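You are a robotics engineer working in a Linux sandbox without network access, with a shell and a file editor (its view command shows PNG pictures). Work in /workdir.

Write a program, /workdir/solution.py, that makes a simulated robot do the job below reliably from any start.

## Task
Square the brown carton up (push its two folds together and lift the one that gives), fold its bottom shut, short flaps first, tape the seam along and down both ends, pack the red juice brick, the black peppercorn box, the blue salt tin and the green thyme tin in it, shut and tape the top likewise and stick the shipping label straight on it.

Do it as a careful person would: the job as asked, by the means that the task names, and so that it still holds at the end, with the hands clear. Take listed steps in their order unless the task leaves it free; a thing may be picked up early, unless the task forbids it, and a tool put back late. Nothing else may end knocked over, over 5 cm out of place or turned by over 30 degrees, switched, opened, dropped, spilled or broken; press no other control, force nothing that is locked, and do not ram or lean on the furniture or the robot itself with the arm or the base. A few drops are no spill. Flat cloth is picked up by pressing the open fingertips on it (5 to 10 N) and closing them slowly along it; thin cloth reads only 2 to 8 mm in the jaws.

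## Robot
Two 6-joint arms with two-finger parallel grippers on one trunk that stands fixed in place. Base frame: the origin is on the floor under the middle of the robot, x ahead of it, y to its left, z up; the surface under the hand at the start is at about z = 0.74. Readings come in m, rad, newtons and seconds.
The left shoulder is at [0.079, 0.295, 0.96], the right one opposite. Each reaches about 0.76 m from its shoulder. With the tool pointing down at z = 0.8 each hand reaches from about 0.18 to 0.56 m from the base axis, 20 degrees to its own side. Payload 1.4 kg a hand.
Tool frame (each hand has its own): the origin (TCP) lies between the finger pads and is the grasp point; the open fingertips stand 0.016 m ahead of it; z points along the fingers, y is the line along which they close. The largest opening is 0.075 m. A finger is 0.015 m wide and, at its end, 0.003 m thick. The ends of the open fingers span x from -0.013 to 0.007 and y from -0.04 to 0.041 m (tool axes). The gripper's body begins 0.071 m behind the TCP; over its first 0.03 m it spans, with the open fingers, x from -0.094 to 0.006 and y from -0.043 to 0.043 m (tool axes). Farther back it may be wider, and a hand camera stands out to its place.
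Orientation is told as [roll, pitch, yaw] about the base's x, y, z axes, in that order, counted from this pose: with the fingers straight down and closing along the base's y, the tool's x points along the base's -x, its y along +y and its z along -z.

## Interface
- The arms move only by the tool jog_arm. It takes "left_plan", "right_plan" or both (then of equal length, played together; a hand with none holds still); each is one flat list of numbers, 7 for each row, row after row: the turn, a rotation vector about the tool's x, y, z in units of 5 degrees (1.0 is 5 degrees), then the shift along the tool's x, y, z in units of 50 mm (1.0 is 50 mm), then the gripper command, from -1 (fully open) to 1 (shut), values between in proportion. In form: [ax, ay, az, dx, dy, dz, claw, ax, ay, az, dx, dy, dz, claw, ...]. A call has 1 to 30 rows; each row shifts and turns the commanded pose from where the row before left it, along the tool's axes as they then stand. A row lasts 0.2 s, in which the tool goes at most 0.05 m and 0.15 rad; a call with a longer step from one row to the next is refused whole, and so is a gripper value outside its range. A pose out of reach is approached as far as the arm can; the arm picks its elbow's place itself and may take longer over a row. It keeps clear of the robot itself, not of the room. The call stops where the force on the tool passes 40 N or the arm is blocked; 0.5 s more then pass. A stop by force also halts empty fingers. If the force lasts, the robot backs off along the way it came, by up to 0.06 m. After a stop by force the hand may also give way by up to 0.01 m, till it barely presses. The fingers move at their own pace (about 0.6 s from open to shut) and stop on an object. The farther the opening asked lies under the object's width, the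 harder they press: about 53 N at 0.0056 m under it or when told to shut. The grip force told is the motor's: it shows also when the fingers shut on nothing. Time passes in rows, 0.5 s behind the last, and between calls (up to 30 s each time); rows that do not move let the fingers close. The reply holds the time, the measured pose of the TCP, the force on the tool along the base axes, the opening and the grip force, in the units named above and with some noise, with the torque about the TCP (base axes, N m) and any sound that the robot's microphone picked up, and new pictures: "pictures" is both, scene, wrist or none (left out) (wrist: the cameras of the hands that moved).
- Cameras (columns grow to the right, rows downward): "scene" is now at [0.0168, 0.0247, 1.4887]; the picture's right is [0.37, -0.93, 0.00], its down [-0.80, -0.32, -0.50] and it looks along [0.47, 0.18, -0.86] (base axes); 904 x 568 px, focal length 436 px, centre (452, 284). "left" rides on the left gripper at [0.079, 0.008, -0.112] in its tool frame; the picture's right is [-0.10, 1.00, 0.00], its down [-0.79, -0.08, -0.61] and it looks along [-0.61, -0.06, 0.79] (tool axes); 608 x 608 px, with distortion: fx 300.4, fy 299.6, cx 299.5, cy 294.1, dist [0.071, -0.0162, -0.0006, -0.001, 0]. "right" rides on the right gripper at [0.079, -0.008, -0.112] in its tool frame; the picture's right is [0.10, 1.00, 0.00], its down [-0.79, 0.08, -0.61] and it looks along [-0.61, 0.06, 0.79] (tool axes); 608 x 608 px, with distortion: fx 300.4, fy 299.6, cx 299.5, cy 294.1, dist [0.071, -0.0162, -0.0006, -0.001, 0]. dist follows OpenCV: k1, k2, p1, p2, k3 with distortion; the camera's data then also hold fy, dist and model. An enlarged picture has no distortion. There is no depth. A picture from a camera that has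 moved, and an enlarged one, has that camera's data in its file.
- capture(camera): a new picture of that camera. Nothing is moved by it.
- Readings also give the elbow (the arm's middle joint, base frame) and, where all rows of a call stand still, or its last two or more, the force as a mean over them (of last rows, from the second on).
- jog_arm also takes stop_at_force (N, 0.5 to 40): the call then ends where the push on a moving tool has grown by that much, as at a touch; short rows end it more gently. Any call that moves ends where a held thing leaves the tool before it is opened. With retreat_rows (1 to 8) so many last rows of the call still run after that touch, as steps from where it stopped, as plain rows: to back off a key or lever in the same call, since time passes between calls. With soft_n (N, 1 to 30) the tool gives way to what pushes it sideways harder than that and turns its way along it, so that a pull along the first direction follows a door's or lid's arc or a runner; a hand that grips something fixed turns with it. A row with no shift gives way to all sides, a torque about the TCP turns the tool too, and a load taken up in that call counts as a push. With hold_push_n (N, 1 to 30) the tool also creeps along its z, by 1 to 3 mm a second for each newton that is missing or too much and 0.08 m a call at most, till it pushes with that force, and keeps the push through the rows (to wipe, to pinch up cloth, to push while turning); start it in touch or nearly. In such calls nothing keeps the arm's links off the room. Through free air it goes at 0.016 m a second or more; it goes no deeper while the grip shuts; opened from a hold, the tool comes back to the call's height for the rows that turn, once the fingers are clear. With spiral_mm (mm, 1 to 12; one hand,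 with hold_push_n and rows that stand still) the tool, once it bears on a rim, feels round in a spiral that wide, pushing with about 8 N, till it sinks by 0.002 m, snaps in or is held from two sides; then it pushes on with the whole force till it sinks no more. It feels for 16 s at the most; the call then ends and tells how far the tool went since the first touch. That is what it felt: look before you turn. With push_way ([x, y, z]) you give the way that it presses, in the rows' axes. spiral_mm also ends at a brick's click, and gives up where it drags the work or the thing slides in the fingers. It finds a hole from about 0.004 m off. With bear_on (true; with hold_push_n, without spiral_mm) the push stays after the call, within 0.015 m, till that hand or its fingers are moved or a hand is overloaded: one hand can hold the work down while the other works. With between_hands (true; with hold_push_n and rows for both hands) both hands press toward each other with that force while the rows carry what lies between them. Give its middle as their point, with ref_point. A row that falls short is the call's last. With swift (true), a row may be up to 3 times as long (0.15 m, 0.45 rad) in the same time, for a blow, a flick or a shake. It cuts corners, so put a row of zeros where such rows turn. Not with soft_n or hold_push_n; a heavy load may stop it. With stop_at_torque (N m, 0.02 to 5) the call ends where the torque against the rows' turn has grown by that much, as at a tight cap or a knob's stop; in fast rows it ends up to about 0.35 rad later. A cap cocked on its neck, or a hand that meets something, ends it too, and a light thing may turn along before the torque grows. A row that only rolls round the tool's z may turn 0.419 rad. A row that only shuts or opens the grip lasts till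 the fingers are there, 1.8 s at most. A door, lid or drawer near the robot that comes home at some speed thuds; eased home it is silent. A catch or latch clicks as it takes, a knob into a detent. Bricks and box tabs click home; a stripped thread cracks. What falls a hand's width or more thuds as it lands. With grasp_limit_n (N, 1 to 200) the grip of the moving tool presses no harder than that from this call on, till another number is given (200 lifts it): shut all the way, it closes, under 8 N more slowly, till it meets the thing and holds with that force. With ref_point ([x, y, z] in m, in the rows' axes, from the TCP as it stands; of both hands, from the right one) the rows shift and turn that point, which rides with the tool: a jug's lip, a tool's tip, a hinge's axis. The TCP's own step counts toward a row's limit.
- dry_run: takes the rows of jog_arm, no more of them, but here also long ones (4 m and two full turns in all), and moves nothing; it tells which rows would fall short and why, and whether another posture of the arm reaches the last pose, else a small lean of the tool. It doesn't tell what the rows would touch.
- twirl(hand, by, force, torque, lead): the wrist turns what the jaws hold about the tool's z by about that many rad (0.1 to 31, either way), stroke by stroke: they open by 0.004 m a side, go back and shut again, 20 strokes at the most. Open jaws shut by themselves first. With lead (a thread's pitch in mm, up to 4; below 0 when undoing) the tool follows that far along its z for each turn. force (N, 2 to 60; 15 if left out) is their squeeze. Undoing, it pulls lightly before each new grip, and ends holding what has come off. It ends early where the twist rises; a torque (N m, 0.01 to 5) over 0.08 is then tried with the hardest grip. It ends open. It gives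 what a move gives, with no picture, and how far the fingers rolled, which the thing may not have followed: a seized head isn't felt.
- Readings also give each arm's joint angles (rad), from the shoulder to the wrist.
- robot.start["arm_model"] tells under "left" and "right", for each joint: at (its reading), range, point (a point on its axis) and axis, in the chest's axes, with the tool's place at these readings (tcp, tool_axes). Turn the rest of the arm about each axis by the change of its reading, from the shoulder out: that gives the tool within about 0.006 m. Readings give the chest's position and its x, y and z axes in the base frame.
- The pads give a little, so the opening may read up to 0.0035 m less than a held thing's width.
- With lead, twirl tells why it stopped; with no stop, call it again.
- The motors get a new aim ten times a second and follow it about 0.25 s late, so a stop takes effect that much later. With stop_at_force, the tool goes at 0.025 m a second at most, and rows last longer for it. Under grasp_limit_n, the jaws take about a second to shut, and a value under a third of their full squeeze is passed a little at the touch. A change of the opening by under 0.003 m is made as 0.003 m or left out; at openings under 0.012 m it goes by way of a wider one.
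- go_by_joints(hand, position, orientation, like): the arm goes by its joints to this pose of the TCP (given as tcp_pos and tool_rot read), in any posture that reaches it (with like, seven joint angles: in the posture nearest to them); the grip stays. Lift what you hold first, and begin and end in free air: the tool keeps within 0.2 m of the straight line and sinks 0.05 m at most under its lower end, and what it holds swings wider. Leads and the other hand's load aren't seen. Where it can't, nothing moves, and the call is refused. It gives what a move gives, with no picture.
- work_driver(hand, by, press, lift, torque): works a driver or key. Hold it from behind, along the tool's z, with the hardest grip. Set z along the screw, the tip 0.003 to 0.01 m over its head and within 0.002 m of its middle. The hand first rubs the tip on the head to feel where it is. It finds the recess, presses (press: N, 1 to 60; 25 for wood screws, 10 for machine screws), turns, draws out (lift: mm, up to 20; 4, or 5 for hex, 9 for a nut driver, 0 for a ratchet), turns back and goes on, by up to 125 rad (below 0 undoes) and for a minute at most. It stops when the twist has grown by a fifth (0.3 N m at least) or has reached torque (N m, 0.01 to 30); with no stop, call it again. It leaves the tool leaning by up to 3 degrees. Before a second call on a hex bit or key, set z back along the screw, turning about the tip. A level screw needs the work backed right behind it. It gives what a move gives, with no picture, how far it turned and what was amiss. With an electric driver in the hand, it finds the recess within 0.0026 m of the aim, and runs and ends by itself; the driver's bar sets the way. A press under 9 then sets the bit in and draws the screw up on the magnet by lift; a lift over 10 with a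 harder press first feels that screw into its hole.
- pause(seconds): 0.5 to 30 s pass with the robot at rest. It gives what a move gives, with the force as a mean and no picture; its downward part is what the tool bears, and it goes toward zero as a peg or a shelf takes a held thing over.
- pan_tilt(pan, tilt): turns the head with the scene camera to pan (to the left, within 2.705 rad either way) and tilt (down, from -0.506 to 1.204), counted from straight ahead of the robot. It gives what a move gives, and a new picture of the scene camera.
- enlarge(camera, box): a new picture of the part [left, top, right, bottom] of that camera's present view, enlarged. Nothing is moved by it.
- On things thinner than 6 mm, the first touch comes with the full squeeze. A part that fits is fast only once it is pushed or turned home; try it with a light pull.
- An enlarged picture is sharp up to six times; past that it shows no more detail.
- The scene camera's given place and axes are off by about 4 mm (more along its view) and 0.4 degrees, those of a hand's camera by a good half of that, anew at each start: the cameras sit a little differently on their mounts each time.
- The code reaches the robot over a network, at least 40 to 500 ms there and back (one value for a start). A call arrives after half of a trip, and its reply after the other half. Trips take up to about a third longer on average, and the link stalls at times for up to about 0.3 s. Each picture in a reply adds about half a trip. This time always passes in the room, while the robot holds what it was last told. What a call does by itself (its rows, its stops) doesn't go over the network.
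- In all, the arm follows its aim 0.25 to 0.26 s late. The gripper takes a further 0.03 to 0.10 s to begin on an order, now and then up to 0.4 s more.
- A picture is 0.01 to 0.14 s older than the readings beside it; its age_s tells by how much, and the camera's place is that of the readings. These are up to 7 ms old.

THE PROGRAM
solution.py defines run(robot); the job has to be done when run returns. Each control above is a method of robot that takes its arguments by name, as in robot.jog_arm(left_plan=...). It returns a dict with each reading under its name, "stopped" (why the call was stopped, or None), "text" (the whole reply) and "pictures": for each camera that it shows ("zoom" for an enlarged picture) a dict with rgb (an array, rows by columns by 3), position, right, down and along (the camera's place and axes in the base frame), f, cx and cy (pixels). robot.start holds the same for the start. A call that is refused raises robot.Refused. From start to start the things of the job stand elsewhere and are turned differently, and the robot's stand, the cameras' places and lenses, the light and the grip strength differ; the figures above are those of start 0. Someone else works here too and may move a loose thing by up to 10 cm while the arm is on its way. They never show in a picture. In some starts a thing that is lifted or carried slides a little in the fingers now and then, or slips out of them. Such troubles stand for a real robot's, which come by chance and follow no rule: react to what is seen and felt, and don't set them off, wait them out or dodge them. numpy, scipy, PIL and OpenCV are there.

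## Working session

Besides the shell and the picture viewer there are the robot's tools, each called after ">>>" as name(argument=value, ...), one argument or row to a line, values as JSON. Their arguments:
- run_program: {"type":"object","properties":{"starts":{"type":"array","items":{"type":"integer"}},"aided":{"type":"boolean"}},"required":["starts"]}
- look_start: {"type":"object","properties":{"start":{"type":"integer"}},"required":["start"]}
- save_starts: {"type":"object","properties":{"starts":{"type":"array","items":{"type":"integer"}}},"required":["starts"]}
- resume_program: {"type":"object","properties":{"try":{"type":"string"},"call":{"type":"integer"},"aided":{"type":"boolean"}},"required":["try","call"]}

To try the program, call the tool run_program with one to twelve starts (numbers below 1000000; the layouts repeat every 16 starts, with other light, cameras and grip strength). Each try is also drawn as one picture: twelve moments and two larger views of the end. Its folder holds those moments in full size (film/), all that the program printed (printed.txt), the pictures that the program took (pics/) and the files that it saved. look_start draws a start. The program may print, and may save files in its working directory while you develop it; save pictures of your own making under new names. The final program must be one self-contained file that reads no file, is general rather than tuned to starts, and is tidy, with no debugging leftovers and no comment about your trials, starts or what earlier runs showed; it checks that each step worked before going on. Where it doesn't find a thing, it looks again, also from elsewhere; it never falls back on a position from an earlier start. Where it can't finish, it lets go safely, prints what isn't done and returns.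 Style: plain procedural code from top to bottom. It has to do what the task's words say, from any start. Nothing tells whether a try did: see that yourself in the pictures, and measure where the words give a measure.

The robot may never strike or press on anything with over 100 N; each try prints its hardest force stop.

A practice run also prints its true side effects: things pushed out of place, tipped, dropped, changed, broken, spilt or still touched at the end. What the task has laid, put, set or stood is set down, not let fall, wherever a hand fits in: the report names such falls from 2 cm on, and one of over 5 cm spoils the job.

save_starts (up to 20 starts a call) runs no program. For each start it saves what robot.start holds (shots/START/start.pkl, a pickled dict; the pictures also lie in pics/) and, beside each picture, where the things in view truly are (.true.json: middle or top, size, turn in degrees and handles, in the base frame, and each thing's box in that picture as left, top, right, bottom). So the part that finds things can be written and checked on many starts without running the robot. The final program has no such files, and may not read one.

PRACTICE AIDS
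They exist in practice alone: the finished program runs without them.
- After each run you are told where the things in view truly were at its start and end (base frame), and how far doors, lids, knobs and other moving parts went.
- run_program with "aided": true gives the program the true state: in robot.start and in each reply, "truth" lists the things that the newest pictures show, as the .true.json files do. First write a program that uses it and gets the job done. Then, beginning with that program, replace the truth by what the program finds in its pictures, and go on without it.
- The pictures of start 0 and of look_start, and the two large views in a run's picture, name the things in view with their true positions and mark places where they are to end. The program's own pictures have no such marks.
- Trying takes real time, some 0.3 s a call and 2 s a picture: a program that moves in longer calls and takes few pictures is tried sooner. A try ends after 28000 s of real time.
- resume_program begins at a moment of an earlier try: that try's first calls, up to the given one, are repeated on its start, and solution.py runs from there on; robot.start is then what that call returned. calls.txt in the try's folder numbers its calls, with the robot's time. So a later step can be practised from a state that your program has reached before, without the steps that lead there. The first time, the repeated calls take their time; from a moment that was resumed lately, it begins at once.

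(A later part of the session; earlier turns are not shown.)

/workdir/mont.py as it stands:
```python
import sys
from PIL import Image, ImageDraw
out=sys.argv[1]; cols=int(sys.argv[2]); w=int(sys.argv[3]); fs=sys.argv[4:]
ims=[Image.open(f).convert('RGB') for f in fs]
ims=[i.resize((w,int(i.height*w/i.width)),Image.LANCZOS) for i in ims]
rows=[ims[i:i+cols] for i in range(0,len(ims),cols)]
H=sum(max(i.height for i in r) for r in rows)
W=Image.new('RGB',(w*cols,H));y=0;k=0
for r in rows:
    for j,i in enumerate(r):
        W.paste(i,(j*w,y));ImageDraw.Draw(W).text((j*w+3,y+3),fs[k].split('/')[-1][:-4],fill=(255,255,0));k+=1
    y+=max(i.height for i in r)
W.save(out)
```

```bash
cd /workdir; cat src/c_find.py src/i_label.py src/z_dev.py
```

```text
# ---- the things, and where they are
LENGTH, WIDTH, HEIGHT, FLAP, BOARD = 0.21, 0.15, 0.106, 0.0755, 0.0035
LABEL = V(0.114, 0.076)
ITEMS = {'red juice brick': V(0.085, 0.048, 0.036), 'blue salt tin': V(0.052, 0.052, 0.04), 'green thyme tin': V(0.046, 0.046, 0.038), 'black peppercorn box': V(0.068, 0.044, 0.03)}
def offset(*p): return frame(np.eye(3), p)
def panels(K, skew=np.pi / 2, flaps=np.zeros((2, 4))):
    """The carton's boards as boxes: 4 walls (front, left, back, right), their bottom flaps, their top flaps."""
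    d = V(-np.cos(skew), np.sin(skew), 0) * WIDTH / 2
    ring = [-X * LENGTH / 2 - d, X * LENGTH / 2 - d, X * LENGTH / 2 + d, -X * LENGTH / 2 + d]
    walls, lids = [], [[], []]
    for i in range(4):
        p, q = ring[i], ring[(i + 1) % 4]; u = unit(q - p); out = V(u[1], -u[0], 0); mid = (p + q + out * BOARD) / 2; h = HEIGHT / 2 - 0.004 * (i % 2)
        walls.append(box(K @ frame(np.transpose([u, Z, out]), mid), norm(q - p), 2 * h, BOARD))
        for end, up in enumerate((-1, 1)):
            c, s = np.cos(flaps[end][i]), np.sin(flaps[end][i]); v = c * up * Z - s * out
            lids[end].append(box(K @ frame(np.transpose([u, v, c * up * out + s * Z]), mid + up * h * Z + v * FLAP / 2), norm(q - p) - 0.006, FLAP, BOARD))
    return walls + lids[0] + lids[1]
def lying(C, skew):
    """The frame of the carton lying on its front wall. C is that wall's frame: x toward the top flaps, y toward the left fold."""
    R = C[:3, [1, 2, 0]]
    return frame(R, C[:3, 3] + BOARD * Z + R @ V(-np.cos(skew), np.sin(skew), 0) * WIDTH / 2)
TOP = box(offset(0, 0, -0.012), 0.7, 0.95, 0.024)
LEAFLET = box(frame(ry(-60 * D), (0.076, 0, 0.132)), 0.305, 0.42, 0.003)
ROLL, HANDLE = box(offset(0.0345, 0.0075, 0), 0.108, 0.108, 0.048), box(offset(-0.089, -0.017, 0), 0.125, 0.019, 0.028)
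SHEET = box(offset(0, -WIDTH / 2, 0.005), HEIGHT + 2 * FLAP, LENGTH + WIDTH, 0.01)
# For each kind: its colour, its height, its plates to scan for, its bodies, the turns to try, its obstacles.
KINDS = {'table': ('grey', 0, [TOP], solids([TOP]), np.arange(-60, 61, 2.5), [box(offset(0, 0, -0.1), 4, 4, 0.2), box(offset(0, 0.625, 0), 4, 0.3, 4), box(offset(0.5, 0, 0), 0.3, 4, 4), box(offset(0, -1.005, 0), 0.7, 1, 0.085)]),
         'leaflet': ('white', 0, [LEAFLET], solids([LEAFLET]), np.arange(-30, 31, 5), [LEAFLET, box(offset(0.14, 0, 0.08), 0.1, 0.42, 0.16)]),
         'label': ('white', 0.075, [box(np.eye(4), *LABEL, 0)], solids([box(np.eye(4), *LABEL, 0.0005)]), np.arange(-60, 61, 8), [box(offset(0.026, 0, -0.0375), 0.118, 0.12, 0.075), box(offset(-0.045, 0, 0), 0.024, 0.1, 0.004)]),
         'gun': ('brown', 0.029, [ROLL, HANDLE], solids([ROLL], CYLINDER) + solids([HANDLE]), np.arange(0, 360, 6),
                 [box(offset(0.0345, 0.0075, 0), 0.11, 0.11, 0.058), box(offset(0.12, -0.03, 0), 0.07, 0.065, 0.058), box(offset(-0.09, -0.017, 0), 0.13, 0.024, 0.034)]),
         'carton': ('brown', 0, [SHEET], solids(panels(lying(np.eye(4), 2 * D), 2 * D)), np.arange(-90, 90, 4), [SHEET])}
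def item_kinds(name):
    """The ways in which an item can rest on the table, the upright one first."""
    colour, size = name.split()[0], ITEMS[name]; round_ = name.endswith('tin')
    for R in (np.eye(3), rx(90 * D), ry(90 * D))[:3 - round_]:
        whole = box(np.eye(4), *np.abs(R @ size)); turns = [0] if round_ and R[2, 2] > 0.5 else np.arange(0, 180, 15)
        yield colour, whole[1][2], [whole], solids([box(frame(R, 0 * Z), *size)], CYLINDER if round_ else CORNERS), np.array(turns), [whole]
def set_thing(name, T, kind=None):
    S['kind'][name] = kind = kind or S['kind'][name]; S['at'][name] = T = T if len(kind[4]) > 1 else offset(*T[:3, 3]); S['things'][name] = [(T @ B, half) for B, half in kind[5]]
def slots_show(pics, C):
    """How dark the slots between the flat carton's flaps are, if it lies in this frame."""
    lines = at(C, np.array([[(x * side, LENGTH / 2 - WIDTH + y, 0.012) for y in np.arange(-0.012, 0.0121, 0.001)] for x in np.arange(0.065, 0.12, 0.005) for side in (1, -1)]))
    light = np.vstack([sample(np.where(pic['hidden'], np.nan, tone(pic, 'white')), pixel(pic, lines), np.nan) for pic in pics])
    return np.nansum(np.median(light, 1) - light.min(1)) / max(np.isfinite(light).all(1).sum(), 1)
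def without_others(name, pics):
    """These pictures with the other things hidden that stand up from the table."""
    others = [b for n in S['at'] if n not in (name, 'table') for b in solids(S['things'][n])]
    return [dict(pic, hidden=pic['hidden'] | paint(pic, others)) for pic in pics]
def kinds(name): return list(item_kinds(name)) if name in ITEMS else [KINDS[name]]
def likely(kind, pics, T, half):
    """The few frames in this rectangle where a thing of this kind is most likely to be, and how far off they may be."""
    colour, height, plates, _, turns, _ = kind; margin = np.clip(max(half[1] for _, half in plates) / 8, 0.009, 0.02)
    return scan(pics, colour, plates, spread_over(frame(T[:3, :3], V(*T[:2, 3], TABLE + height)), half, margin), turns * D + heading(T[:3, 0]), margin), margin
def find(name, pics, T, half):
    """Search this rectangle for a thing: its frame, the share of its outline that is seen to fit, and its kind."""
    best = None, 0, None; pics = without_others(name, pics); half_turn = frame(rz(np.pi), -WIDTH * Y)
    for kind in kinds(name):
        frames, margin = likely(kind, pics, T, half)
        for G, slack in itertools.product(frames + [G @ half_turn for G in frames if name == 'carton'], (1.3 * margin, 2.2 * margin)):
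            G, share = refine(pics, kind[0], kind[3], G, slack)
            if share > best[1] + 0.2 * (kind is not best[2]) and (name != 'carton' or slots_show(pics, G) > slots_show(pics, G @ half_turn)): best = G, share, kind
    return best
def views(hand, point, near, far, count=100000):
    """Free postures in which the hand's camera sees this point from between these distances."""
    Q = S['rng'].uniform(LOW + V(0.5, 0.7, 0.6, 0.1, 0.15, 0.1), HIGH - V(0.9, 0.6, 0.3, 0.1, 0.15, 0.1), (count, 6))
    T = fk(hand, Q) @ S['mount'][hand]; v = point - T[:, :3, 3]; d = norm(v); v = unit(v)
    ok = (d > near) & (d < far) & (dot(v, T[:, :3, 2]) > np.cos(26 * D)) & (v[:, 2] < -0.55) & (dot(v, T[:, :3, 1]) < 0.1)
    ok &= np.min([box_gap(S['things']['plate'][0], point - v * d[:, None] * t) for t in np.linspace(0.2, 1, 9)], 0) > 0.03; Q = Q[ok]
    return Q[gap(hand, Q) > 0.05]
def look_at(point):
    """A picture of this point from the nearer hand's camera, clear of the fingers, or none."""
    hand = min(HANDS, key=lambda hand: norm(point - BASE[hand])); Q = views(hand, point, 0.25, 0.45)
    if not len(Q): return []
    T = fk(hand, Q) @ S['mount'][hand]; v = unit(point - T[:, :3, 3])
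    travel(hand, Q[(norm(Q - S['aim'][hand]) * 0.1 + v[:, 2] + 1.5 * dot(v, T[:, :3, 1])).argmin()], 0.075, room=0.04)
    pic = look(hand); park(hand)
    return [pic]
def park(*hands):
    """Bring these hands, or both, out of the head's view of the table."""
    def park_one(hand):
        Q = np.array([(turn if hand == 'left' else -turn, back, 1.5, 1.25, 0, 0) for turn in (0.3, 0.15, 0, -0.15) for back in (-0.35, -0.55, -0.75)])
        q = Q[np.minimum(gap(hand, Q, skip=['arm']), 0.045).argmax() if 'table' in S['at'] else 7]
        if norm(q - S['aim'][hand]) > 0.05: travel(hand, q)
    for hand in [hand for hand in hands or HANDS if attempt(park_one, hand)]: park_one(hand)
def looks(pics):
    """These pictures, then pictures with the head turned, then pictures of the table from the hands."""
    yield list(pics) or [look('scene')]
    park(); yield [turn_head(S['pan'] + turn, 1.1) for turn in (0.6, -0.6)] + [turn_head(S['pan'])]
    for x, y in ((-0.15, -0.3), (-0.2, 0.3), (0.1, -0.1), (-0.2, 0), (0.1, 0.3)) * ('table' in S['at']):
        pics = look_at(at(S['at']['table'], x, y, 0))
        if pics: yield pics
def middle_of(name):
    """The middle of a thing, and how far it reaches from there."""
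    P = np.vstack([at(T, points) for T, points in solids(S['things'][name])]); middle = (P.min(0) + P.max(0)) / 2
    return middle, norm(P - middle).max()
SEEN = {'table': 0.45, 'leaflet': 0.35, 'carton': 0.4, 'label': 0.7, 'gun': 0.75}
def hunt(name, pics=()):
    """Search for a thing all over the table; a small one is made sure of in a close-up."""
    T, half = (S['at']['table'], TOP[1] - 0.03) if name != 'table' and 'table' in S['at'] else (place(0.45, -0.15, 0), V(0.35, 0.4))
    for pics in looks(pics):
        for G in likely(kinds(name)[0], without_others(name, pics), T, half)[0] if name in (*ITEMS, 'gun') and 'q' not in pics[0] else [None]:
            G, share, kind = find(name, pics, T, half) if G is None else find(name, [close_up(G[:3, 3], 0.1 if name in ITEMS else 0.18)], G, V(0.036, 0.036))
            if share > 0.3 and ('q' in pics[0] or name in (*ITEMS, 'gun') and share < SEEN.get(name, 0.6)): G, share, kind = find(name, look_at(G[:3, 3]) or pics, G, V(0.08, 0.08))
            P('  hunt', name, round(share, 2))  # dev
            if share > SEEN.get(name, 0.6):
                versus(name, G)  # dev
                return set_thing(name, G, kind)
    raise Failed('the %s is not to be seen' % name)
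def check(name, pics, slack=0.012, part=0.85):
    """Fit a thing near its last place; gives whether it is still there."""
    colour, _, _, bodies, _, _ = S['kind'][name]; T, share = refine(without_others(name, pics), colour, bodies, S['at'][name], slack, part)
    there = share > min(SEEN.get(name, 1), 0.6, part + 0.08)
    if there: set_thing(name, T)
    versus(name, T, '%.2f' % share)  # dev
    draw(pics[0], [[(T @ B, p) for B, p in bodies]], 'fit_%03d_%s.jpg' % (S['n'], name.split()[0]))  # dev
    return there
def in_view(name, pic):
    """Whether little hides a thing's last place in this picture."""
    return sample(without_others(name, [pic])[0]['hidden'], pixel(pic, np.vstack([at(S['at'][name] @ B, points) for B, points in S['kind'][name][3]])), 1).mean() <= 0.25
def watch():
    """Look whether the loose things in view are still in their places, and find those that are not."""
    pic = look('scene'); pic['hidden'] |= paint(pic, solids(S['things']['carton']))
    for name in [name for name in S['at'] if name in (*ITEMS, 'gun') and in_view(name, pic)]:
        colour, _, _, bodies, _, _ = S['kind'][name]; T = S['at'][name]; G, share = refine(without_others(name, [pic]), colour, bodies, T, 0.01, 0.5)
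        if share < 0.5 or norm((G - T)[:3, 3]) > 0.008:
            P('  watch', name, round(share, 2), np.round((G - T)[:3, 3], 3))  # dev
            locate(name)
def locate(name):
    """Measure closely where a thing is, and search for it if it is not at its last place."""
    for _ in range(3):
        middle, size = middle_of(name)
        if check(name, [close_up(middle, size + 0.03)]): return
        pics = look_at(middle)
        if pics and check(name, pics, 0.025): return
        hunt(name)
    raise Failed('the %s cannot be made out' % name)
def calibrate_head():
    """Learn how the head's camera sits on its mount, from pictures of the flat carton with the head turned several ways."""
    C = S['at']['carton']; middle = at(C, SHEET[0][:3, 3]); bodies = KINDS['carton'][3]; pics = []
    for turn, tilt in ((0.6, 1.0), (0, 0.75), (-0.6, 1.0), (0, 1.2)):
        turn_head(heading(middle) + turn, tilt); pics.append(close_up(middle, 0.2))
    spread = np.r_[[0.35 * D] * 3, 0.003, 0.003, 0.005, 0.02, 0.02, 0.1]
    x, share = fit_outline(pics, 'brown', lambda x: [(slid(C, x[6:]) @ B, points) for B, points in bodies], np.zeros(9), spread, (24, 12, 6, 4, 4), lambda x, pic: pic['told'] @ nudge(x[:6]))
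    if share > 0.5: S['head'] = x[:6]; set_thing('carton', slid(C, x[6:]))
    P('head', round(share, 2), np.round(x[:3] / D, 2), np.round(x[3:6] * 1e3, 1))  # dev
    turn_head(S['pan'])
    return share > 0.5
ARM_SPREAD = np.r_[V(1, 1, 1, 2.5, 2.5, 2.5) * D, [0.07] * 6, [0.6 * D] * 3, [0.006] * 3, [0.25 * D] * 3, [0.002] * 3]
def calibrate(hand, count=14):
    """Learn where the arm truly stands, from pictures of the flat carton that its camera takes in many postures."""
    C = S['at']['carton']; bodies = [(C @ B, points) for B, points in KINDS['carton'][3]]; mount = S['mount'][hand]
    Q = views(hand, at(C, SHEET[0][:3, 3]), 0.27, 0.42, 300000); stops, pics = list(Q[:1]), []
    while len(stops) < min(count, len(Q)): stops.append(Q[np.min([norm((Q - q) * V(2, 2, 2, 1, 1, 0.7)) for q in stops], 0).argmax()])
    while stops:
        travel(hand, stops.pop(np.argmin([norm(q - S['aim'][hand]) for q in stops])), 0.075, room=0.04); pics.append(look(hand))
    park(hand)
    x, share = fit_outline(pics, 'brown', lambda x: bodies, np.zeros(24), ARM_SPREAD, (40, 40, 24, 12, 6, 4), lambda x, pic: links(hand, pic['q'], x)[0] @ mount @ nudge(x[18:]))
    P('calibrated', hand, len(Q), round(share, 2), np.round(x[:6] / D, 1), np.round(x[6:12], 2), np.round(x[12:15] / D, 1), np.round(x[15:18] * 1e3))  # dev
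    if share > 0.5: S['fix'][hand] = x
    return share > 0.5
def survey():
    """Find the table and all that is on it, and learn the cameras' and the arms' errors."""
    S['pan'] = 0; S['things']['unseen'] = [box(offset(0, 0, TABLE), 3, 3, 0.08)]; park()
    hunt('carton', [turn_head(pan) for pan in (0.5, -0.6, 0)]); S['pan'] = heading(S['at']['carton'][:3, 3]) / 2
    if not any(calibrate_head() or hunt('carton') for _ in range(3)): raise Failed('the head does not agree with its camera')
    pics = [turn_head(S['pan'] + turn) for turn in (0.5, -0.5, 0)]
    for name in ('table', 'leaflet', 'label'): hunt(name, pics)
    for hand in HANDS:
        for attempt in range(3):
            locate('carton'); before = S['at']['carton']; good = calibrate(hand); locate('carton')
            if good and norm((S['at']['carton'] - before)[:3, 3]) < 0.005: break
        else: raise Failed('the %s arm does not agree with its camera' % hand)
    for name in ('gun', *ITEMS): hunt(name)
    del S['things']['unseen']; S['home'] = dict(S['at']); set_carton(lying(S['at']['carton'], 2 * D), 2 * D, np.zeros((2, 4)))
# ---- the label
def label_grip(lean, slant, camera, x, z):
    """A pose in the label's frame with the jaws on its near end, slanted to its length."""
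    return tool(lean, slant, camera, 0.016 - LABEL[0] / 2 + x, 0, z)
def label_spot():
    """The frame that the label is to have on the left half of the top."""
    return seam(S['K']) @ frame(rz(np.pi), -0.032 * Y)
def label_ways(slant, camera):
    """The left hand's ways to peel the label off and to lay it down, far end first."""
    free = LABEL[0] - 0.016; peel = (-0.045, 0), (0, 0), (-0.005, 0.03), (-0.03, 0.09)
    lay = [(free - np.sqrt(free ** 2 - min(z, 0.05) ** 2), z) for z in (0.075, 0.05, 0.035, 0.02, 0.006)] + [(-0.04, 0.015)]
    yield pick('left', S['at']['label'], ways(lambda lean: [label_grip(lean, slant, camera, *p) for p in peel], (70, 65, 60, 52)), 0.01, width=0.03, touch=['label'])
    yield pick('left', label_spot(), ways(lambda lean: [label_grip(lean, slant, camera, *p) for p in lay], (62, 56, 50)), 0.006, width=0, touch=['carton'])
def dabs(*places):
    """The right hand's poses over and on these places of the label."""
    options = ways(lambda lean, toward, camera: [tool(lean, toward, camera, x, y, z) for x, y in places for z in (0.025, 0)], (12, 5), (90, 45, 0, 135), range(0, 360, 45))
    return best(pick('right', label_spot(), options, 0.015, width=0.03, touch=['carton']))[0][0].reshape(-1, 2, 4, 4)
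def lay_label():
    """Peel the label off its feeder, lay it on the carton, and hold it there while the fingers let go."""
    locate('label'); S['things']['label'].pop()
    grips = list(itertools.product(range(-45, 46, 5), (90, -90))); slant, camera = search(lambda how: (r for _, r in label_ways(*how)), grips, [abs(slant) / 60 for slant, _ in grips])[0]
    ((near, grip, *lift), _), ((above, *lay, off), _) = best(*label_ways(slant, camera))
    travel('left', near, 0.03); servo('left', near); was = S['at']['label']; pic = close_up(was[:3, 3], 0.1)
    if in_view('label', pic) and (not check('label', [pic], 0.012, 0.5) or norm((S['at']['label'] - was)[:3, 3]) > 0.006): raise Failed('the label is not where it was')
    del S['things']['label'][1:]; go('left', grip, speed=0.05); servo('left', grip, limit=5); jaws('left', 0); go('left', *lift, speed=0.06)
    lab('lifted')  # dev
    carry('left', np.eye(4), np.array([(x, 0, z, 0.03) for x in (-0.015, 0.015) for z in (0.04, 0.07)])); travel('left', above, speed=0.15); carry('left', None, None); servo('left', above)
    lab('above')  # dev
    if check('label', [close_up(was[:3, 3], 0.1)]): raise Failed('the label has stayed on its feeder')
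    R = axes(above[:3, 2], label_spot()[:3, :3] @ level((90 + slant) * D))[:, [2, 0, 1]] @ ry(5 * D) @ rz(-slant * D); held = frame(R, tip('left')) @ offset(LABEL[0] / 2 - 0.016, 0, 0)
    T, share = refine([close_up(held[:3, 3], 0.12)], 'white', KINDS['label'][3], held, 0.02, 0.5)
    P('  label held', round(share, 2), np.round(at(inv(held), T[:3, 3]), 3), round(heading((inv(held) @ T)[:3, 0]) / D, 1))  # dev
    if share > 0.6: *lay, off = held @ inv(T) @ np.array([*lay, off])
    go('left', *lay, speed=0.04); servo('left', lay[-1], limit=5); (over, hold), = dabs((0.035, 0))
    lab('laid')  # dev
    travel('right', over, 0.03); servo('right', shifted(hold, 0.012 * Z)); push('right', hold, -6 * Z)
    play({'left': bear('left', shifted(lay[-1], 0.004 * Z))}, widths={'left': 0.014}); go('left', off, speed=0.04); park('left'); lift_off('right', hold, 0.03 * Z)
    lab('free')  # dev
def label_lies():
    """Look whether the label lies straight on the top."""
    measure(); goal = label_spot(); T, share = refine([close_up(goal[:3, 3], 0.14)], 'white', KINDS['label'][3], goal, 0.02)
    P('  label lies', round(share, 2), np.round(at(inv(goal), T[:3, 3]), 3), round(heading((inv(goal) @ T)[:3, 0]) / D, 1))  # dev
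    return share > 0.5 and norm((T - goal)[:3, 0]) < 10 * D
def stick_label():
    persist(lay_label, label_lies); spots = dabs(*[(x, y) for x in (0.035, 0, -0.035) for y in (0.015, -0.015)]); travel('right', spots[0][0], 0.03)
    for over, on in spots: go('right', over); push('right', on, -5 * Z); push('right', over, 0 * Z)
    lab('dabbed')  # dev
    if not label_lies(): raise Failed('the label does not lie straight')
def lab(tag):  # dev
    T = label_spot(); t = truth().get('shipping label')
    P('   label', tag, t and (np.round(at(inv(T), t['centre']), 3), round(t['yaw'] + 90 - heading(T[:3, 0]) / D), t['tilt'], t['foot_top_z']), 'tip', np.round(at(inv(T), tip('left')), 3), np.round(felt('left'), 1), opening('left'))
# ---- practice only
WHICH = []
def why(hand, poses, enough, skip=(), force=None, **kw):
    q, m = ik(hand, np.array(poses)); names = list(S['things']) + ['arm']; out = {'reach': (round(m.min(), 2), int(m.argmin()), np.round(q[m.argmin()], 1).tolist())} if m.min() < enough * 10 else {}
    base = gap(hand, q, skip=names, **kw)
    for n in names + ['self']:
        g = gap(hand, q, skip=[k for k in names if k != n or k in skip], **kw); g = g if n == 'self' else np.where(g < base, g, 1)
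        if g.min() < enough: out[n] = (round(g.min(), 3), int(g.argmin()))
    return str(out).replace('np.float64', '')
TR = {}
def truth():
    T = {t['name'].replace('brown carton ', ''): t for t in S['last'].get('truth', [])}; TR.update(T)
    return T
def show(tag=''):
    T = truth(); c = T.get('brown carton')
    P('   T', tag, (c['centre'], c['yaw'], c['tilt']) if c else None, ' '.join('%s:%.0f' % (''.join(w[0] for w in n.split()), t['now']) for n, t in sorted(T.items()) if abs(t.get('now', 0)) > 2 and n not in ('back wall',)))
def true_frame(name): return frame(rz(TR[name]['yaw'] * D), TR[name]['centre'])
MARKS = {}
def mark(name):
    MARKS[name] = pickle.dumps(({k: v for k, v in S.items() if k not in ('robot', 'last')}, TR)); P('MARK', name, S['n'])
    pickle.dump(MARKS, open('marks.pkl', 'wb'))
def restore():
    import base64, zlib
    truth()
    if 'STATE' not in globals(): return 0
    s, t = pickle.loads(zlib.decompress(base64.b64decode(STATE[1]))); S.update(s); TR.update(t); S['sent'] = s.get('sent', dict(s['aim'])); S['taped'] = s['taped'] if np.ndim(s.get('taped')) else np.array([s['step'] > 5, s['step'] > 9])
    return S['step']
LAST = 99
import pickle
np.set_printoptions(suppress=True, precision=4, linewidth=200)
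LOG = []
def P(*a):
    if not LOG: LOG.append(open('log.txt', 'w'))
    print(*a, file=LOG[0], flush=True)
def loc(C,tag):
    show(tag);P('      ',*['%s %s %s'%(h[0],np.round(at(inv(C),tip(h)),3),np.round(C[:3,:3].T@felt(h),1)) for h in HANDS])
def draw(pic,solids,name):
    im=np.ascontiguousarray(pic['rgb'].astype(np.uint8)[:,:,::-1]);im[pic['hidden']>0,0]=140
    for group in solids:
        for u in outline(pic,group)[3]: cv2.circle(im,tuple(int(a) for a in u),1,(255,255,0),-1)
    cv2.imwrite(name,im)
def report(tag,pic=None):
    T,h=S['things']['carton'][0];c=truth().get('brown carton')
    P('  ==',tag,'front wall err',c and np.round((T[:3,3]-c['centre'])*1e3),'K',np.round(S['K'][:3,3],3),'long axis %.1f skew %.1f'%(heading(S['K'][:3,0])/D,S['skew']/D),np.round(S['flaps']/D).astype(int).tolist());show()
    if pic is not None: draw(pic,[solids(S['things']['carton'])],'fit_%03d.jpg'%S['n'])
def versus(name,T,tag=''):
    t=TR.get({'gun': 'red tape gun', 'label': 'shipping label', 'carton': 'brown carton'}.get(name, name))
    e=t and wrap(heading(T[:3,0])-t['yaw']*D-np.pi/2*(name in ('label','carton')))
    P('  at',name.split()[0],tag,np.round(T[:3,3],3),round(heading(T[:3,0])/D),*(('err',np.round((T[:3,3]-t['centre'])*1e3).astype(int),0 if 'tin' in name else round((wrap(2*e)/2 if name in ITEMS else e)/D,1)) if t else ()))
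```

```bash
cd /workdir; cat tr.sh; grep -n "BEGIN pack" runs/102_start48/log.txt; awk '/BEGIN packing/{f=1} f' runs/102_start48/log.txt | grep -n -E "TROUBLE|item|STEP|MARK|chose|at (red|black|blue|green)|watch" | cut -c1-330 | sed -n 1,60p
```

```text
# tr.sh run : troubles of each start, with the step they came in
for d in runs/$1_start*; do echo "${d##*start}: $(awk '/^BEGIN/{s=$2" "$3" "$4; sub(/ [0-9]+.*/,"",s)} /^STEP/{n[s]++} /^TROUBLE|^UNREACH/{t=$0; sub(/TROUBLE /,"",t); sub(/; the commanded.*/,"",t); sub(/stopped in row [0-9]* /,"",t); if(s!=p){printf "[%s] ",s;p=s}; printf "%d:%s| ", NR, substr(t,1,52)}' $d/log.txt | cut -c1-${2:-600})"; done
862:BEGIN packing 491 840
2:STEP placed_step 491 840
3:  chose right [1, 120, np.float64(0.09), 1] 0.012 {}
4:  chose left [(-20, -20), -15, 0, 90] 0.008 {}
47:STEP placed_step 514 870
48:  chose right [1, 120, np.float64(0.06), 1] 0.012 {}
49:  chose left [(0, -20), 0, -0.02, 90] 0.008 {}
92:MARK spread 537
93:STEP placed_step 537 903
94:  at red 0.96 [0.365 0.168 0.758] -97 err [-2  0  0] 0.2
96:  chose left [180] 0.0009 {'carton': ((0.001), 1)}
97:  chose left [np.float64(12.0), -6, 0, 0, 15] 0.0084 {'carton': ((0.008), 4)}
98:  chose left [180] 0.0011 {'carton': ((0.001), 1)}
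99:  chose left [np.float64(12.0), 0, 0, 0.006, 15] 0.0091 {'carton': ((0.009), 4)}
100:  chose left [180] -0.0002 {'carton': ((-0.0), 1)}
101:  chose left [np.float64(12.0), 6, -10, 0, 15] 0.0075 {'carton': ((0.007), 4)}
102:  chose left [0] -0.0014 {'carton': ((-0.001), 1)}
103:  chose left [np.float64(17.0), 12, -10, 0.006, 15] 0.0067 {'carton': ((0.007), 4)}
104:  chose left [180] 0.0004 {'carton': ((0.0), 1)}
105:  chose left [np.float64(12.0), -6, 10, 0, 15] -1.0184 {'reach': ((-0.18), 3, [-0.7, 1.4, 0.2, 1.7, 0.2, -0.5]), 'carton': ((-0.002), 4)}
106:  chose left [0] 0.008 {}
107:  chose left [np.float64(17.0), 0, 0, 0, 15] -0.0048 {'carton': ((-0.005), 4)}
108:STEP carry_item 538 903
109:  at red 0.96 [0.365 0.168 0.758] -97 err [-2  0  0] 0.2
112:  chose left [0] 0.008 {}
113:  item red juice brick [0.365 0.168] [0.31  0.257] (32, 0.5, 0)
114:  chose left [0] 0.008 {}
116:  at red 0.59 [0.362 0.169 0.758] -96 err [-5  1  0] 1.1
132:  at red 0.96 [0.305 0.253 0.758] -44 err [-2  0  0] 0.5
134:  chose left [0] 0.008 {}
135:  chose left [np.float64(12.0), 0, 0, 0.006, 15] 0.0091 {'carton': ((0.009), 4)}
136:  chose left [0] 0.008 {}
138:  at red 0.57 [0.304 0.254 0.758] -45 err [-3  1  0] 0.5
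157:   item {'name': 'red juice brick', 'centre': [0.444, -0.015, 0.765], 'size': [0.085, 0.048, 0.036], 'yaw': -23.0, 'tilt': 0, 'foot_top_z': [0.747, 0.783]} [0.394 0.005 0.77 ]
163:STEP placed_step 579 962
164:  at black 0.89 [0.53  0.353 0.755] 39 err [-2  0  0] -1.9
166:  chose left [0] -1.011 {'reach': ((-0.11), 0, [0.1, 1.3, 0.2, 1.6, 0.0, -0.5]), 'table': ((-0.022), 1)}
167:  chose left [np.float64(-17.0), 0, 0, 0, 15] 0.0089 {'carton': ((0.009), 4), 'packed': ((0.009), 4)}
168:  chose left [0] -0.0145 {'table': ((-0.014), 1)}
169:  chose left [np.float64(-17.0), 6, 0, 0, 15] 0.0088 {'carton': ((0.009), 4), 'packed': ((0.009), 4)}
170:  chose left [0] -0.0073 {'table': ((-0.007), 1)}
171:  chose left [np.float64(-17.0), 12, 0, 0.006, 15] 0.0087 {'carton': ((0.009), 4), 'packed': ((0.009), 4)}
172:  chose left [0] 0.0003 {'table': ((0.0), 1)}
173:  chose left [np.float64(-17.0), 12, 10, 0.006, 15] 0.001 {'carton': ((0.001), 4), 'packed': ((0.007), 4)}
174:  chose left [0] -1.0364 {'reach': ((-0.36), 0, [0.2, 1.4, 0.2, 1.7, -0.1, -0.4]), 'table': ((-0.024), 1)}
175:  chose left [np.float64(-17.0), -6, 0, 0, 15] 0.0085 {'carton': ((0.008), 4), 'packed': ((0.009), 4)}
176:  chose left [0] 0.008 {}
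177:  chose left [np.float64(-12.0), 0, 10, 0, 15] -0.0049 {'carton': ((-0.005), 3), 'packed': ((0.009), 4)}
178:STEP carry_item 580 962
179:  at black 0.89 [0.53  0.353 0.755] 39 err [-2  0  0] -1.9
182:  chose left [0] 0.008 {}
183:  item black peppercorn box [0.53  0.353] [0.56  0.357] (32, 0.5, 0)
184:  chose left [0] 0.008 {}
186:  at black 0.59 [0.536 0.358 0.755] 42 err [4 5 0] 0.8
202:  at black 0.90 [0.553 0.353 0.755] 8 err [-3 -1  0] 1.7
204:  chose left [0] 0.008 {}
205:  chose left [np.float64(-17.0), 12, 0, 0.006, 15] 0.0087 {'carton': ((0.009), 4), 'packed': ((0.009), 4)}
206:  chose left [0] 0.008 {}
208:  at black 0.73 [0.559 0.355 0.755] 6 err [3 1 0] -0.3
227:   item {'name': 'black peppercorn box', 'centre': [0.379, -0.056, 0.762], 'size': [0.068, 0.044, 0.03], 'yaw': -23.0, 'tilt': 0, 'foot_top_z': [0.747, 0.777]} [ 0.377 -0.056  0.769]
233:STEP placed_step 621 1024
```

```bash
cd /workdir; awk '/BEGIN packing/{f=1} f' runs/102_start48/log.txt | sed -n 137,160p | cut -c1-260; ls runs/102_start48 | head -30; ls runs/102_start48/pics | awk -F_ '$1>=560 && $1<=600' | tr '\n' ' '
```

```text
#558 t=933.6 l p=[0.3121 0.2471 0.8436] F=[ 0.3 -0.2 -3.6] o=0.0690
  at red 0.57 [0.304 0.254 0.758] -45 err [-3  1  0] 0.5
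#560 t=935.3 l p=[0.3114 0.2469 0.7994] F=[ 0.2 -0.1 -4.3] o=0.0690
#561 t=936.1 l p=[0.3109 0.2472 0.7987] F=[ 0.2 -0.2 -4. ] o=0.0690
#562 t=937.5 l p=[0.3136 0.247  0.7637] F=[ 0.6  0.1 -4.8] o=0.0690
#563 t=938.3 l p=[0.3111 0.2477 0.7586] F=[ 0.4  0.1 -4.2] o=0.0690
#564 t=939.1 l p=[0.3104 0.2475 0.7586] F=[ 0.2  0.1 -3.7] o=0.0690
#565 t=941.8 l p=[0.3092 0.2487 0.7571] F=[ 0.1  0.1 -2.2] o=0.0482
#566 t=943.4 l p=[0.3037 0.2495 0.8329] F=[ 0.1 -0.3  3.1] o=0.0482
#567 t=946.8 l p=[ 0.3691 -0.0192  0.958 ] F=[ 0.4  0.1 -1.1] o=0.0482
#568 t=948.2 l p=[ 0.4021 -0.0334  0.9054] F=[ 0.9 -0.3 -1.8] o=0.0482
#569 t=949.0 l p=[ 0.411  -0.0352  0.9   ] F=[ 0.9 -0.2 -1.8] o=0.0482
#570 t=950.8 l p=[ 0.4048 -0.0029  0.8305] F=[ 0.2  0.6 -2.2] o=0.0482
#571 t=951.6 l p=[ 0.4046 -0.0033  0.8181] F=[ 0.2  0.4 -1.1] o=0.0482
#572 t=952.4 l p=[ 0.4045 -0.0034  0.818 ] F=[ 0.3  0.1 -0.2] o=0.0482
#573 t=953.8 l p=[0.4044 0.0005 0.7868] F=[ 0.2  0.3 -1.4] o=0.0482
#574 t=954.9 l p=[0.4025 0.0015 0.7713] F=[ 0.2  0.4 -3.3] o=0.0482
   T red juice brick ([0.456, 0.027, 0.795], -20.0, 90) bbf:90 fbf:90 ftf:-46 lbf:90 ltf:-57 lw:90 rbf:90
       l [0.403 0.001 0.771] [ 0.2  0.4 -3.3] r [ 0.317 -0.378  1.138] [ 0.4 -0.4 -0.8]
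#575 t=955.7 l p=[0.4019 0.0028 0.7661] F=[ 0.2  0.  -1.9] o=0.0581
   item {'name': 'red juice brick', 'centre': [0.444, -0.015, 0.765], 'size': [0.085, 0.048, 0.036], 'yaw': -23.0, 'tilt': 0, 'foot_top_z': [0.747, 0.783]} [0.394 0.005 0.77 ]
#576 t=958.5 l p=[ 0.3755 -0.021   0.9503] F=[-0.6  0.3  1.6] o=0.0581
#577 t=961.5 l p=[0.2247 0.3318 1.2451] F=[ 2.5 -0.7 -0.7] o=0.0581
  shares [0.89 0.89]
calls.txt
film
film.png
fit_018_carton.jpg
fit_049_carton.jpg
fit_050_carton.jpg
fit_080_carton.jpg
fit_091_black.jpg
fit_093_black.jpg
fit_109_black.jpg
fit_111_gun.jpg
fit_127_gun.jpg
fit_128.jpg
fit_142.jpg
fit_224.jpg
fit_238.jpg
fit_255.jpg
fit_272.jpg
fit_311.jpg
fit_344.jpg
fit_358.jpg
fit_360_gun.jpg
fit_362_gun.jpg
fit_378_gun.jpg
fit_380_gun.jpg
fit_452.jpg
fit_454_gun.jpg
fit_476.jpg
fit_490.jpg
fit_513.jpg
576_zoom.json 576_zoom.png 577_scene.json 577_scene.png 578_zoom.json 578_zoom.png 579_zoom.json 579_zoom.png 581_left.json 581_left.png 597_zoom.json 597_zoom.png 599_left.json 599_left.png 
```

```bash
cd /workdir; python mont.py /tmp/m.png 3 500 runs/102_start48/pics/557_left.png runs/102_start48/pics/576_zoom.png runs/102_start48/pics/618_zoom.png 2>&1 | tail -1; ls runs/102_start48/pics | awk -F_ '$1>=550 && $1<=560 || $1>=600 && $1<=680' | grep png | tr '\n' ' '; sed -n 556,578p runs/102_start48/calls.txt | cut -c1-120
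```

```text
FileNotFoundError: [Errno 2] No such file or directory: 'runs/102_start48/pics/557_left.png'
553_zoom.png 554_scene.png 619_zoom.png 620_scene.png 621_zoom.png 622_zoom.png 624_left.png 640_zoom.png 642_left.png 662_zoom.png 663_scene.png 664_zoom.png 666_left.png 556 930.1 s jog_arm
557 930.2 s enlarge
558 933.6 s jog_arm
559 933.7 s capture
560 935.3 s jog_arm
561 936.1 s jog_arm
562 937.5 s jog_arm
563 938.3 s jog_arm
564 939.1 s jog_arm
565 941.8 s jog_arm
566 943.4 s jog_arm
567 946.8 s jog_arm
568 948.2 s jog_arm
569 949.0 s jog_arm
570 950.8 s jog_arm
571 951.6 s jog_arm
572 952.4 s jog_arm
573 953.8 s jog_arm
574 954.9 s jog_arm
575 955.7 s jog_arm
576 958.5 s jog_arm
577 961.5 s jog_arm
578 961.6 s enlarge
```

```bash
cd /workdir; python mont.py /tmp/m.png 3 520 runs/102_start48/pics/599_left.png runs/102_start48/pics/619_zoom.png runs/102_start48/pics/662_zoom.png 2>&1 | tail -1
```

```text
(no output)
```

View /tmp/m.png

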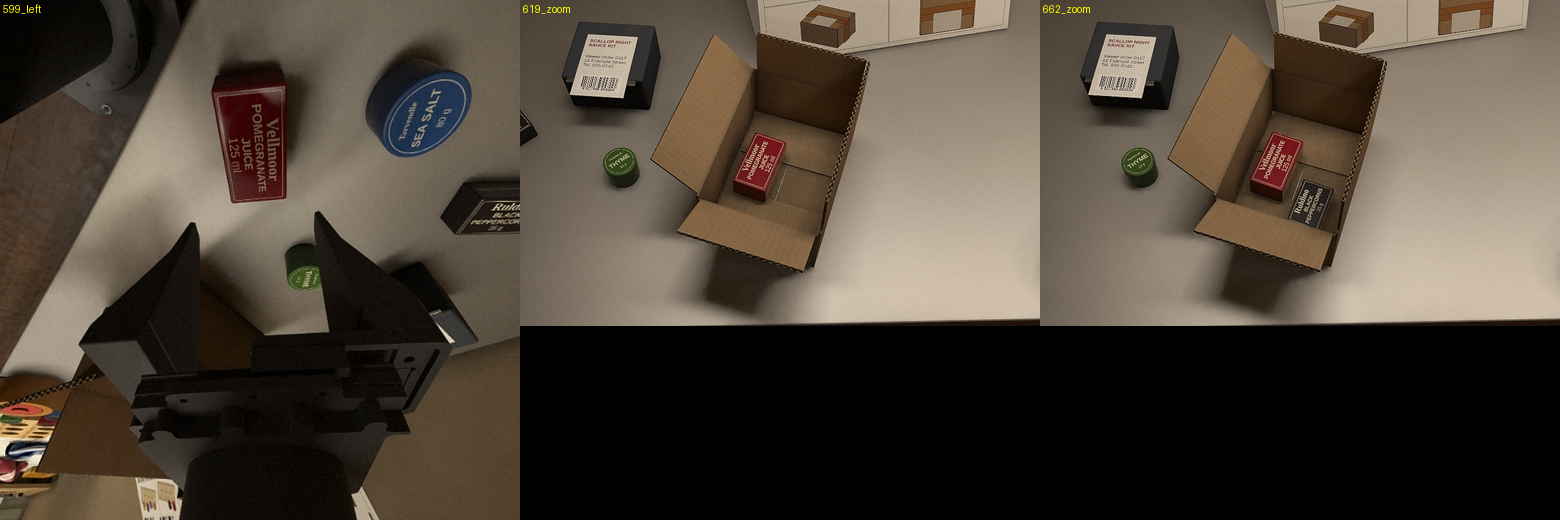

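```bash
cd /workdir; awk '/BEGIN packing/{f=1} f' runs/102_start51/log.txt | grep -v -E "chose|^ +l \[|   T |shares|==" | awk '/at black/{f=1} f' | cut -c1-150 | sed -n 1,120p
```

```text
  at black 0.98 [0.311 0.228 0.755] 35 err [-1 -1  0] 0.3
  search 0.93 price 0.00
#585 t=1018.5 l p=[0.3191 0.2338 0.8339] F=[-0.4 -0.1 -1. ] o=0.0658
  at black 0.79 [0.312 0.229 0.755] 35 err [0 0 0] -0.4
#587 t=1020.3 l p=[0.3166 0.2319 0.7947] F=[-0.4  0.  -2.2] o=0.0658
#588 t=1021.1 l p=[0.3162 0.2317 0.7922] F=[-0.4  0.3 -1.2] o=0.0658
#589 t=1022.6 l p=[0.3202 0.2325 0.7555] F=[-0.3 -0.3 -2.1] o=0.0658
#590 t=1023.5 l p=[0.3168 0.2325 0.7521] F=[-0.4 -0.1 -1.1] o=0.0658
#591 t=1024.3 l p=[0.3141 0.2326 0.7519] F=[-0.1  0.1 -0.2] o=0.0658
#592 t=1027.0 l p=[0.3145 0.2327 0.7513] F=[-0.2  0.1  0.3] o=0.0431
#593 t=1028.7 l p=[0.3096 0.234  0.8238] F=[0.3 0.9 6. ] o=0.0431
#594 t=1031.6 l p=[0.3777 0.1674 0.9175] F=[-8.6  2.8 26.2] o=0.0142 stopped in row 5 (left hand): the held thing left the tool; the commanded pose is
!! stopped in row 5 (left hand): the held thing left the tool; the commanded pose is now the measured one (array([-0.15,  0.23,  2.11,  0.81,  0.01, -
   ft [-0.2, 0.2, -0.7] [-1.0, 0.2, -0.2]
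TROUBLE stopped in row 5 (left hand): the held thing left the tool; the commanded pose is now the measured one
sync left [ 0.  -0.1 -1.1] 1032.5 t: 1032.5
left_tcp_pos: [0.3783, 0.1677, 0.9339]
left_tool_rot: [-0.047, -0.189, 0.199]
left_ft_force: [0.2, -0.2, 0.2]
left_moment: [-0.05, -0.03, 0.
sync right [0. 0. 0.] 1033.4 t: 1033.4
left_tcp_pos: [0.3781, 0.1671, 0.9339]
left_tool_rot: [-0.047, -0.189, 0.197]
left_ft_force: [0.4, 0.0, -0.1]
left_moment: [-0.02, -0.01, 0.
#597 t=1034.5 r p=[ 0.3113 -0.3809  1.1565] F=[0.  0.1 0. ] o=0.0416
#598 t=1035.9 l p=[0.3777 0.1679 0.917 ] F=[ 0.  -0.  -0.8] o=0.0240
#599 t=1038.6 l p=[0.225  0.3554 1.2268] F=[-1.5 -0.1  0.6] o=0.0240
sync left [-1.4 -0.3  0.5] 1039.5 t: 1039.5
left_tcp_pos: [0.2185, 0.3504, 1.2328]
left_tool_rot: [-0.017, -1.142, 0.328]
left_ft_force: [0.9, -1.5, -2.5]
left_moment: [0.01, -0.08, 0.
  watch black peppercorn box 0.06 [-0.007 -0.003  0.   ]
  at black 0.10 [0.326 0.219 0.755] 37 err [-45 -15   0] 34.4
#604 t=1044.4 l p=[0.3409 0.2195 0.9908] F=[-0.5 -1.4 -2.3] o=0.0750
#606 t=1047.6 l p=[0.2282 0.3245 1.2241] F=[-0.1 -0.6  0.8] o=0.0750
  at black 0.17 [0.302 0.23  0.755] 3 err [-69  -4   0] 0.1
  hunt black peppercorn box 0.96
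  at black  [0.369 0.233 0.755] 4 err [-2 -1  0] 1.2
  at black 0.98 [0.369 0.233 0.755] 4 err [-2 -1  0] 1.2
STEP placed_step 609 1048
  at black 0.98 [0.369 0.233 0.755] 4 err [-2 -1  0] 1.2
  search 0.93 price 0.00
#611 t=1053.3 l p=[0.3741 0.2352 0.8381] F=[-0.3 -0.1 -2.6] o=0.0660
  at black 0.83 [0.37  0.233 0.755] 3 err [-1 -1  0] -0.4
#613 t=1055.1 l p=[0.378  0.2329 0.7932] F=[-0.3  0.1 -3. ] o=0.0660
#614 t=1056.0 l p=[0.3749 0.2329 0.7907] F=[-0.2  0.3 -1.7] o=0.0660
#615 t=1057.4 l p=[0.3781 0.2324 0.7571] F=[-0.2  0.1 -2.3] o=0.0660
#616 t=1058.3 l p=[0.3753 0.2339 0.7529] F=[-0.4  0.3 -2.1] o=0.0660
#617 t=1059.2 l p=[0.3726 0.2339 0.7501] F=[-0.   0.2 -0.4] o=0.0660
#618 t=1061.7 l p=[0.3734 0.2344 0.7501] F=[-0.1  0.2 -0.4] o=0.0434
#619 t=1063.5 l p=[0.3679 0.2348 0.8253] F=[0.6 0.1 2.9] o=0.0434
#620 t=1066.7 l p=[ 0.3804 -0.0201  0.9613] F=[ 0.3  0.1 -2. ] o=0.0434
#621 t=1068.3 l p=[ 0.4126 -0.0381  0.907 ] F=[ 0.5 -0.1 -2.1] o=0.0434
#622 t=1069.2 l p=[ 0.4172 -0.0398  0.901 ] F=[ 0.7  0.  -2.3] o=0.0434
#623 t=1071.1 l p=[ 0.3811 -0.0523  0.8231] F=[-0.6 -0.2 -1.3] o=0.0434
#624 t=1072.0 l p=[ 0.3834 -0.0494  0.8151] F=[-0.6 -0.  -1.1] o=0.0434
#625 t=1072.9 l p=[ 0.3857 -0.0512  0.8154] F=[-0.3 -0.2 -1.2] o=0.0434
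#626 t=1074.4 l p=[ 0.3867 -0.0571  0.7966] F=[-0.4 -2.6 -6.7] o=0.0434
#627 t=1075.7 l p=[ 0.3862 -0.0587  0.7931] F=[ -0.8  -2.9 -11.7] o=0.0440
TROUBLE the black peppercorn box does not get to the bottom
#628 t=1078.8 l p=[ 0.3829 -0.0207  0.9506] F=[-0.4  0.9  1.6] o=0.0440
TROUBLE the black peppercorn box does not get to the bottom
sync right [0. 0. 0.] 1079.7 t: 1079.7
left_tcp_pos: [0.3822, -0.0198, 0.9703]
left_tool_rot: [-0.029, -0.267, -0.377]
left_ft_force: [6.6, -5.1, 1.7]
left_moment: [-0.07, -0.01, 
#630 t=1080.8 r p=[ 0.3113 -0.381   1.1565] F=[0. 0. 0.] o=0.0536
#631 t=1084.0 l p=[0.379  0.2338 0.8366] F=[-0.4 -0.5 -2. ] o=0.0440
#632 t=1085.5 l p=[0.3782 0.2335 0.7724] F=[-0.4 -0.4 -2.4] o=0.0440
#633 t=1086.6 l p=[0.3745 0.2339 0.7569] F=[-0.3 -0.6 -2.4] o=0.0440
#634 t=1087.5 l p=[0.3736 0.2341 0.7563] F=[-0.  -0.6 -2.1] o=0.0440
#635 t=1088.4 l p=[0.378  0.2332 0.7556] F=[-0.3 -0.1 -1.5] o=0.0440
#636 t=1089.5 l p=[0.378  0.2328 0.7555] F=[-0.3 -0.  -1.4] o=0.0680
#637 t=1091.1 l p=[0.3735 0.2337 0.8265] F=[0.5 0.  3.4] o=0.0680
#638 t=1094.1 l p=[0.2313 0.3266 1.2254] F=[-1.7 -0.5  0.7] o=0.0680
STEP placed_step 640 1094
  at black 0.98 [0.373 0.232 0.755] 6 err [-2 -1  0] 1.6
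  search 0.93 price 0.00
#642 t=1099.3 l p=[0.3819 0.2321 0.8364] F=[-0.4 -0.  -1.7] o=0.0650
  at black 0.84 [0.374 0.232 0.755] 4 err [-1 -1  0] 0.2
#644 t=1101.1 l p=[0.3793 0.2324 0.7947] F=[-0.4  0.2 -2.6] o=0.0650
#645 t=1101.9 l p=[0.3777 0.2329 0.7906] F=[-0.   0.3 -1.3] o=0.0650
#646 t=1103.4 l p=[0.3826 0.2307 0.7568] F=[-0.   0.1 -2.4] o=0.0650
#647 t=1104.2 l p=[0.3799 0.2319 0.7526] F=[-0.3  0.2 -1.8] o=0.0650
#648 t=1105.2 l p=[0.3782 0.2336 0.7518] F=[-0.3  0.3 -0.9] o=0.0650
#649 t=1107.6 l p=[0.3781 0.2332 0.7518] F=[-0.3  0.3 -0.9] o=0.0431
#650 t=1110.0 l p=[0.3764 0.2326 0.8277] F=[0.5 0.2 2. ] o=0.0251 stopped in row 5 (left hand): the held thing left the tool; the commanded pose is no
!! stopped in row 5 (left hand): the held thing left the tool; the commanded pose is now the measured one (array([-0.17,  0.65,  1.87,  0.64,  0.02, -
   ft [-0.8, 1.1, -1.3] [0.3, -0.2, -0.1]
TROUBLE stopped in row 5 (left hand): the held thing left the tool; the commanded pose is now the measured one
sync left [ 0.  -0.1 -0.8] 1110.9 t: 1110.9
left_tcp_pos: [0.3776, 0.2311, 0.8436]
left_tool_rot: [0.023, 0.019, 0.138]
left_ft_force: [1.0, -0.5, 0.4]
left_moment: [-0.01, 0.01, 0.06]
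sync right [-0. -0.  0.] 1111.8 t: 1111.8
left_tcp_pos: [0.378, 0.232, 0.8439]
left_tool_rot: [0.021, 0.019, 0.14]
left_ft_force: [0.0, 0.0, -0.5]
left_moment: [-0.04, -0.01, 0.04]
l
#653 t=1112.9 r p=[ 0.3113 -0.381   1.1564] F=[0. 0. 0.] o=0.0656
#654 t=1114.3 l p=[0.377  0.2332 0.8275] F=[-0.  -0.  -0.9] o=0.0240
#655 t=1117.3 l p=[0.2223 0.3553 1.2327] F=[ 1.   1.  -0.4] o=0.0240
sync left [ 0.4  0.5 -0. ] 1118.2 t: 1118.2
left_tcp_pos: [0.2155, 0.3478, 1.2337]
left_tool_rot: [0.005, -1.138, 0.29]
left_ft_force: [-1.1, 3.0, 2.6]
left_moment: [0.0, 0.09, -0.11]

STEP placed_step 658 1118
  at black 0.98 [0.372 0.231 0.755] 4 err [-2 -1  0] 1.3
  search 0.93 price 0.00
#660 t=1123.5 l p=[0.3783 0.2301 0.8372] F=[-0.3  0.1 -2. ] o=0.0661
  at black 0.83 [0.373 0.232 0.755] 3 err [-1  0  0] -0.1
#662 t=1125.2 l p=[0.3803 0.2315 0.7921] F=[-0.3  0.4 -1.7] o=0.0661
#663 t=1126.1 l p=[0.38   0.232  0.7917] F=[-0.3  0.5 -1.1] o=0.0661
```

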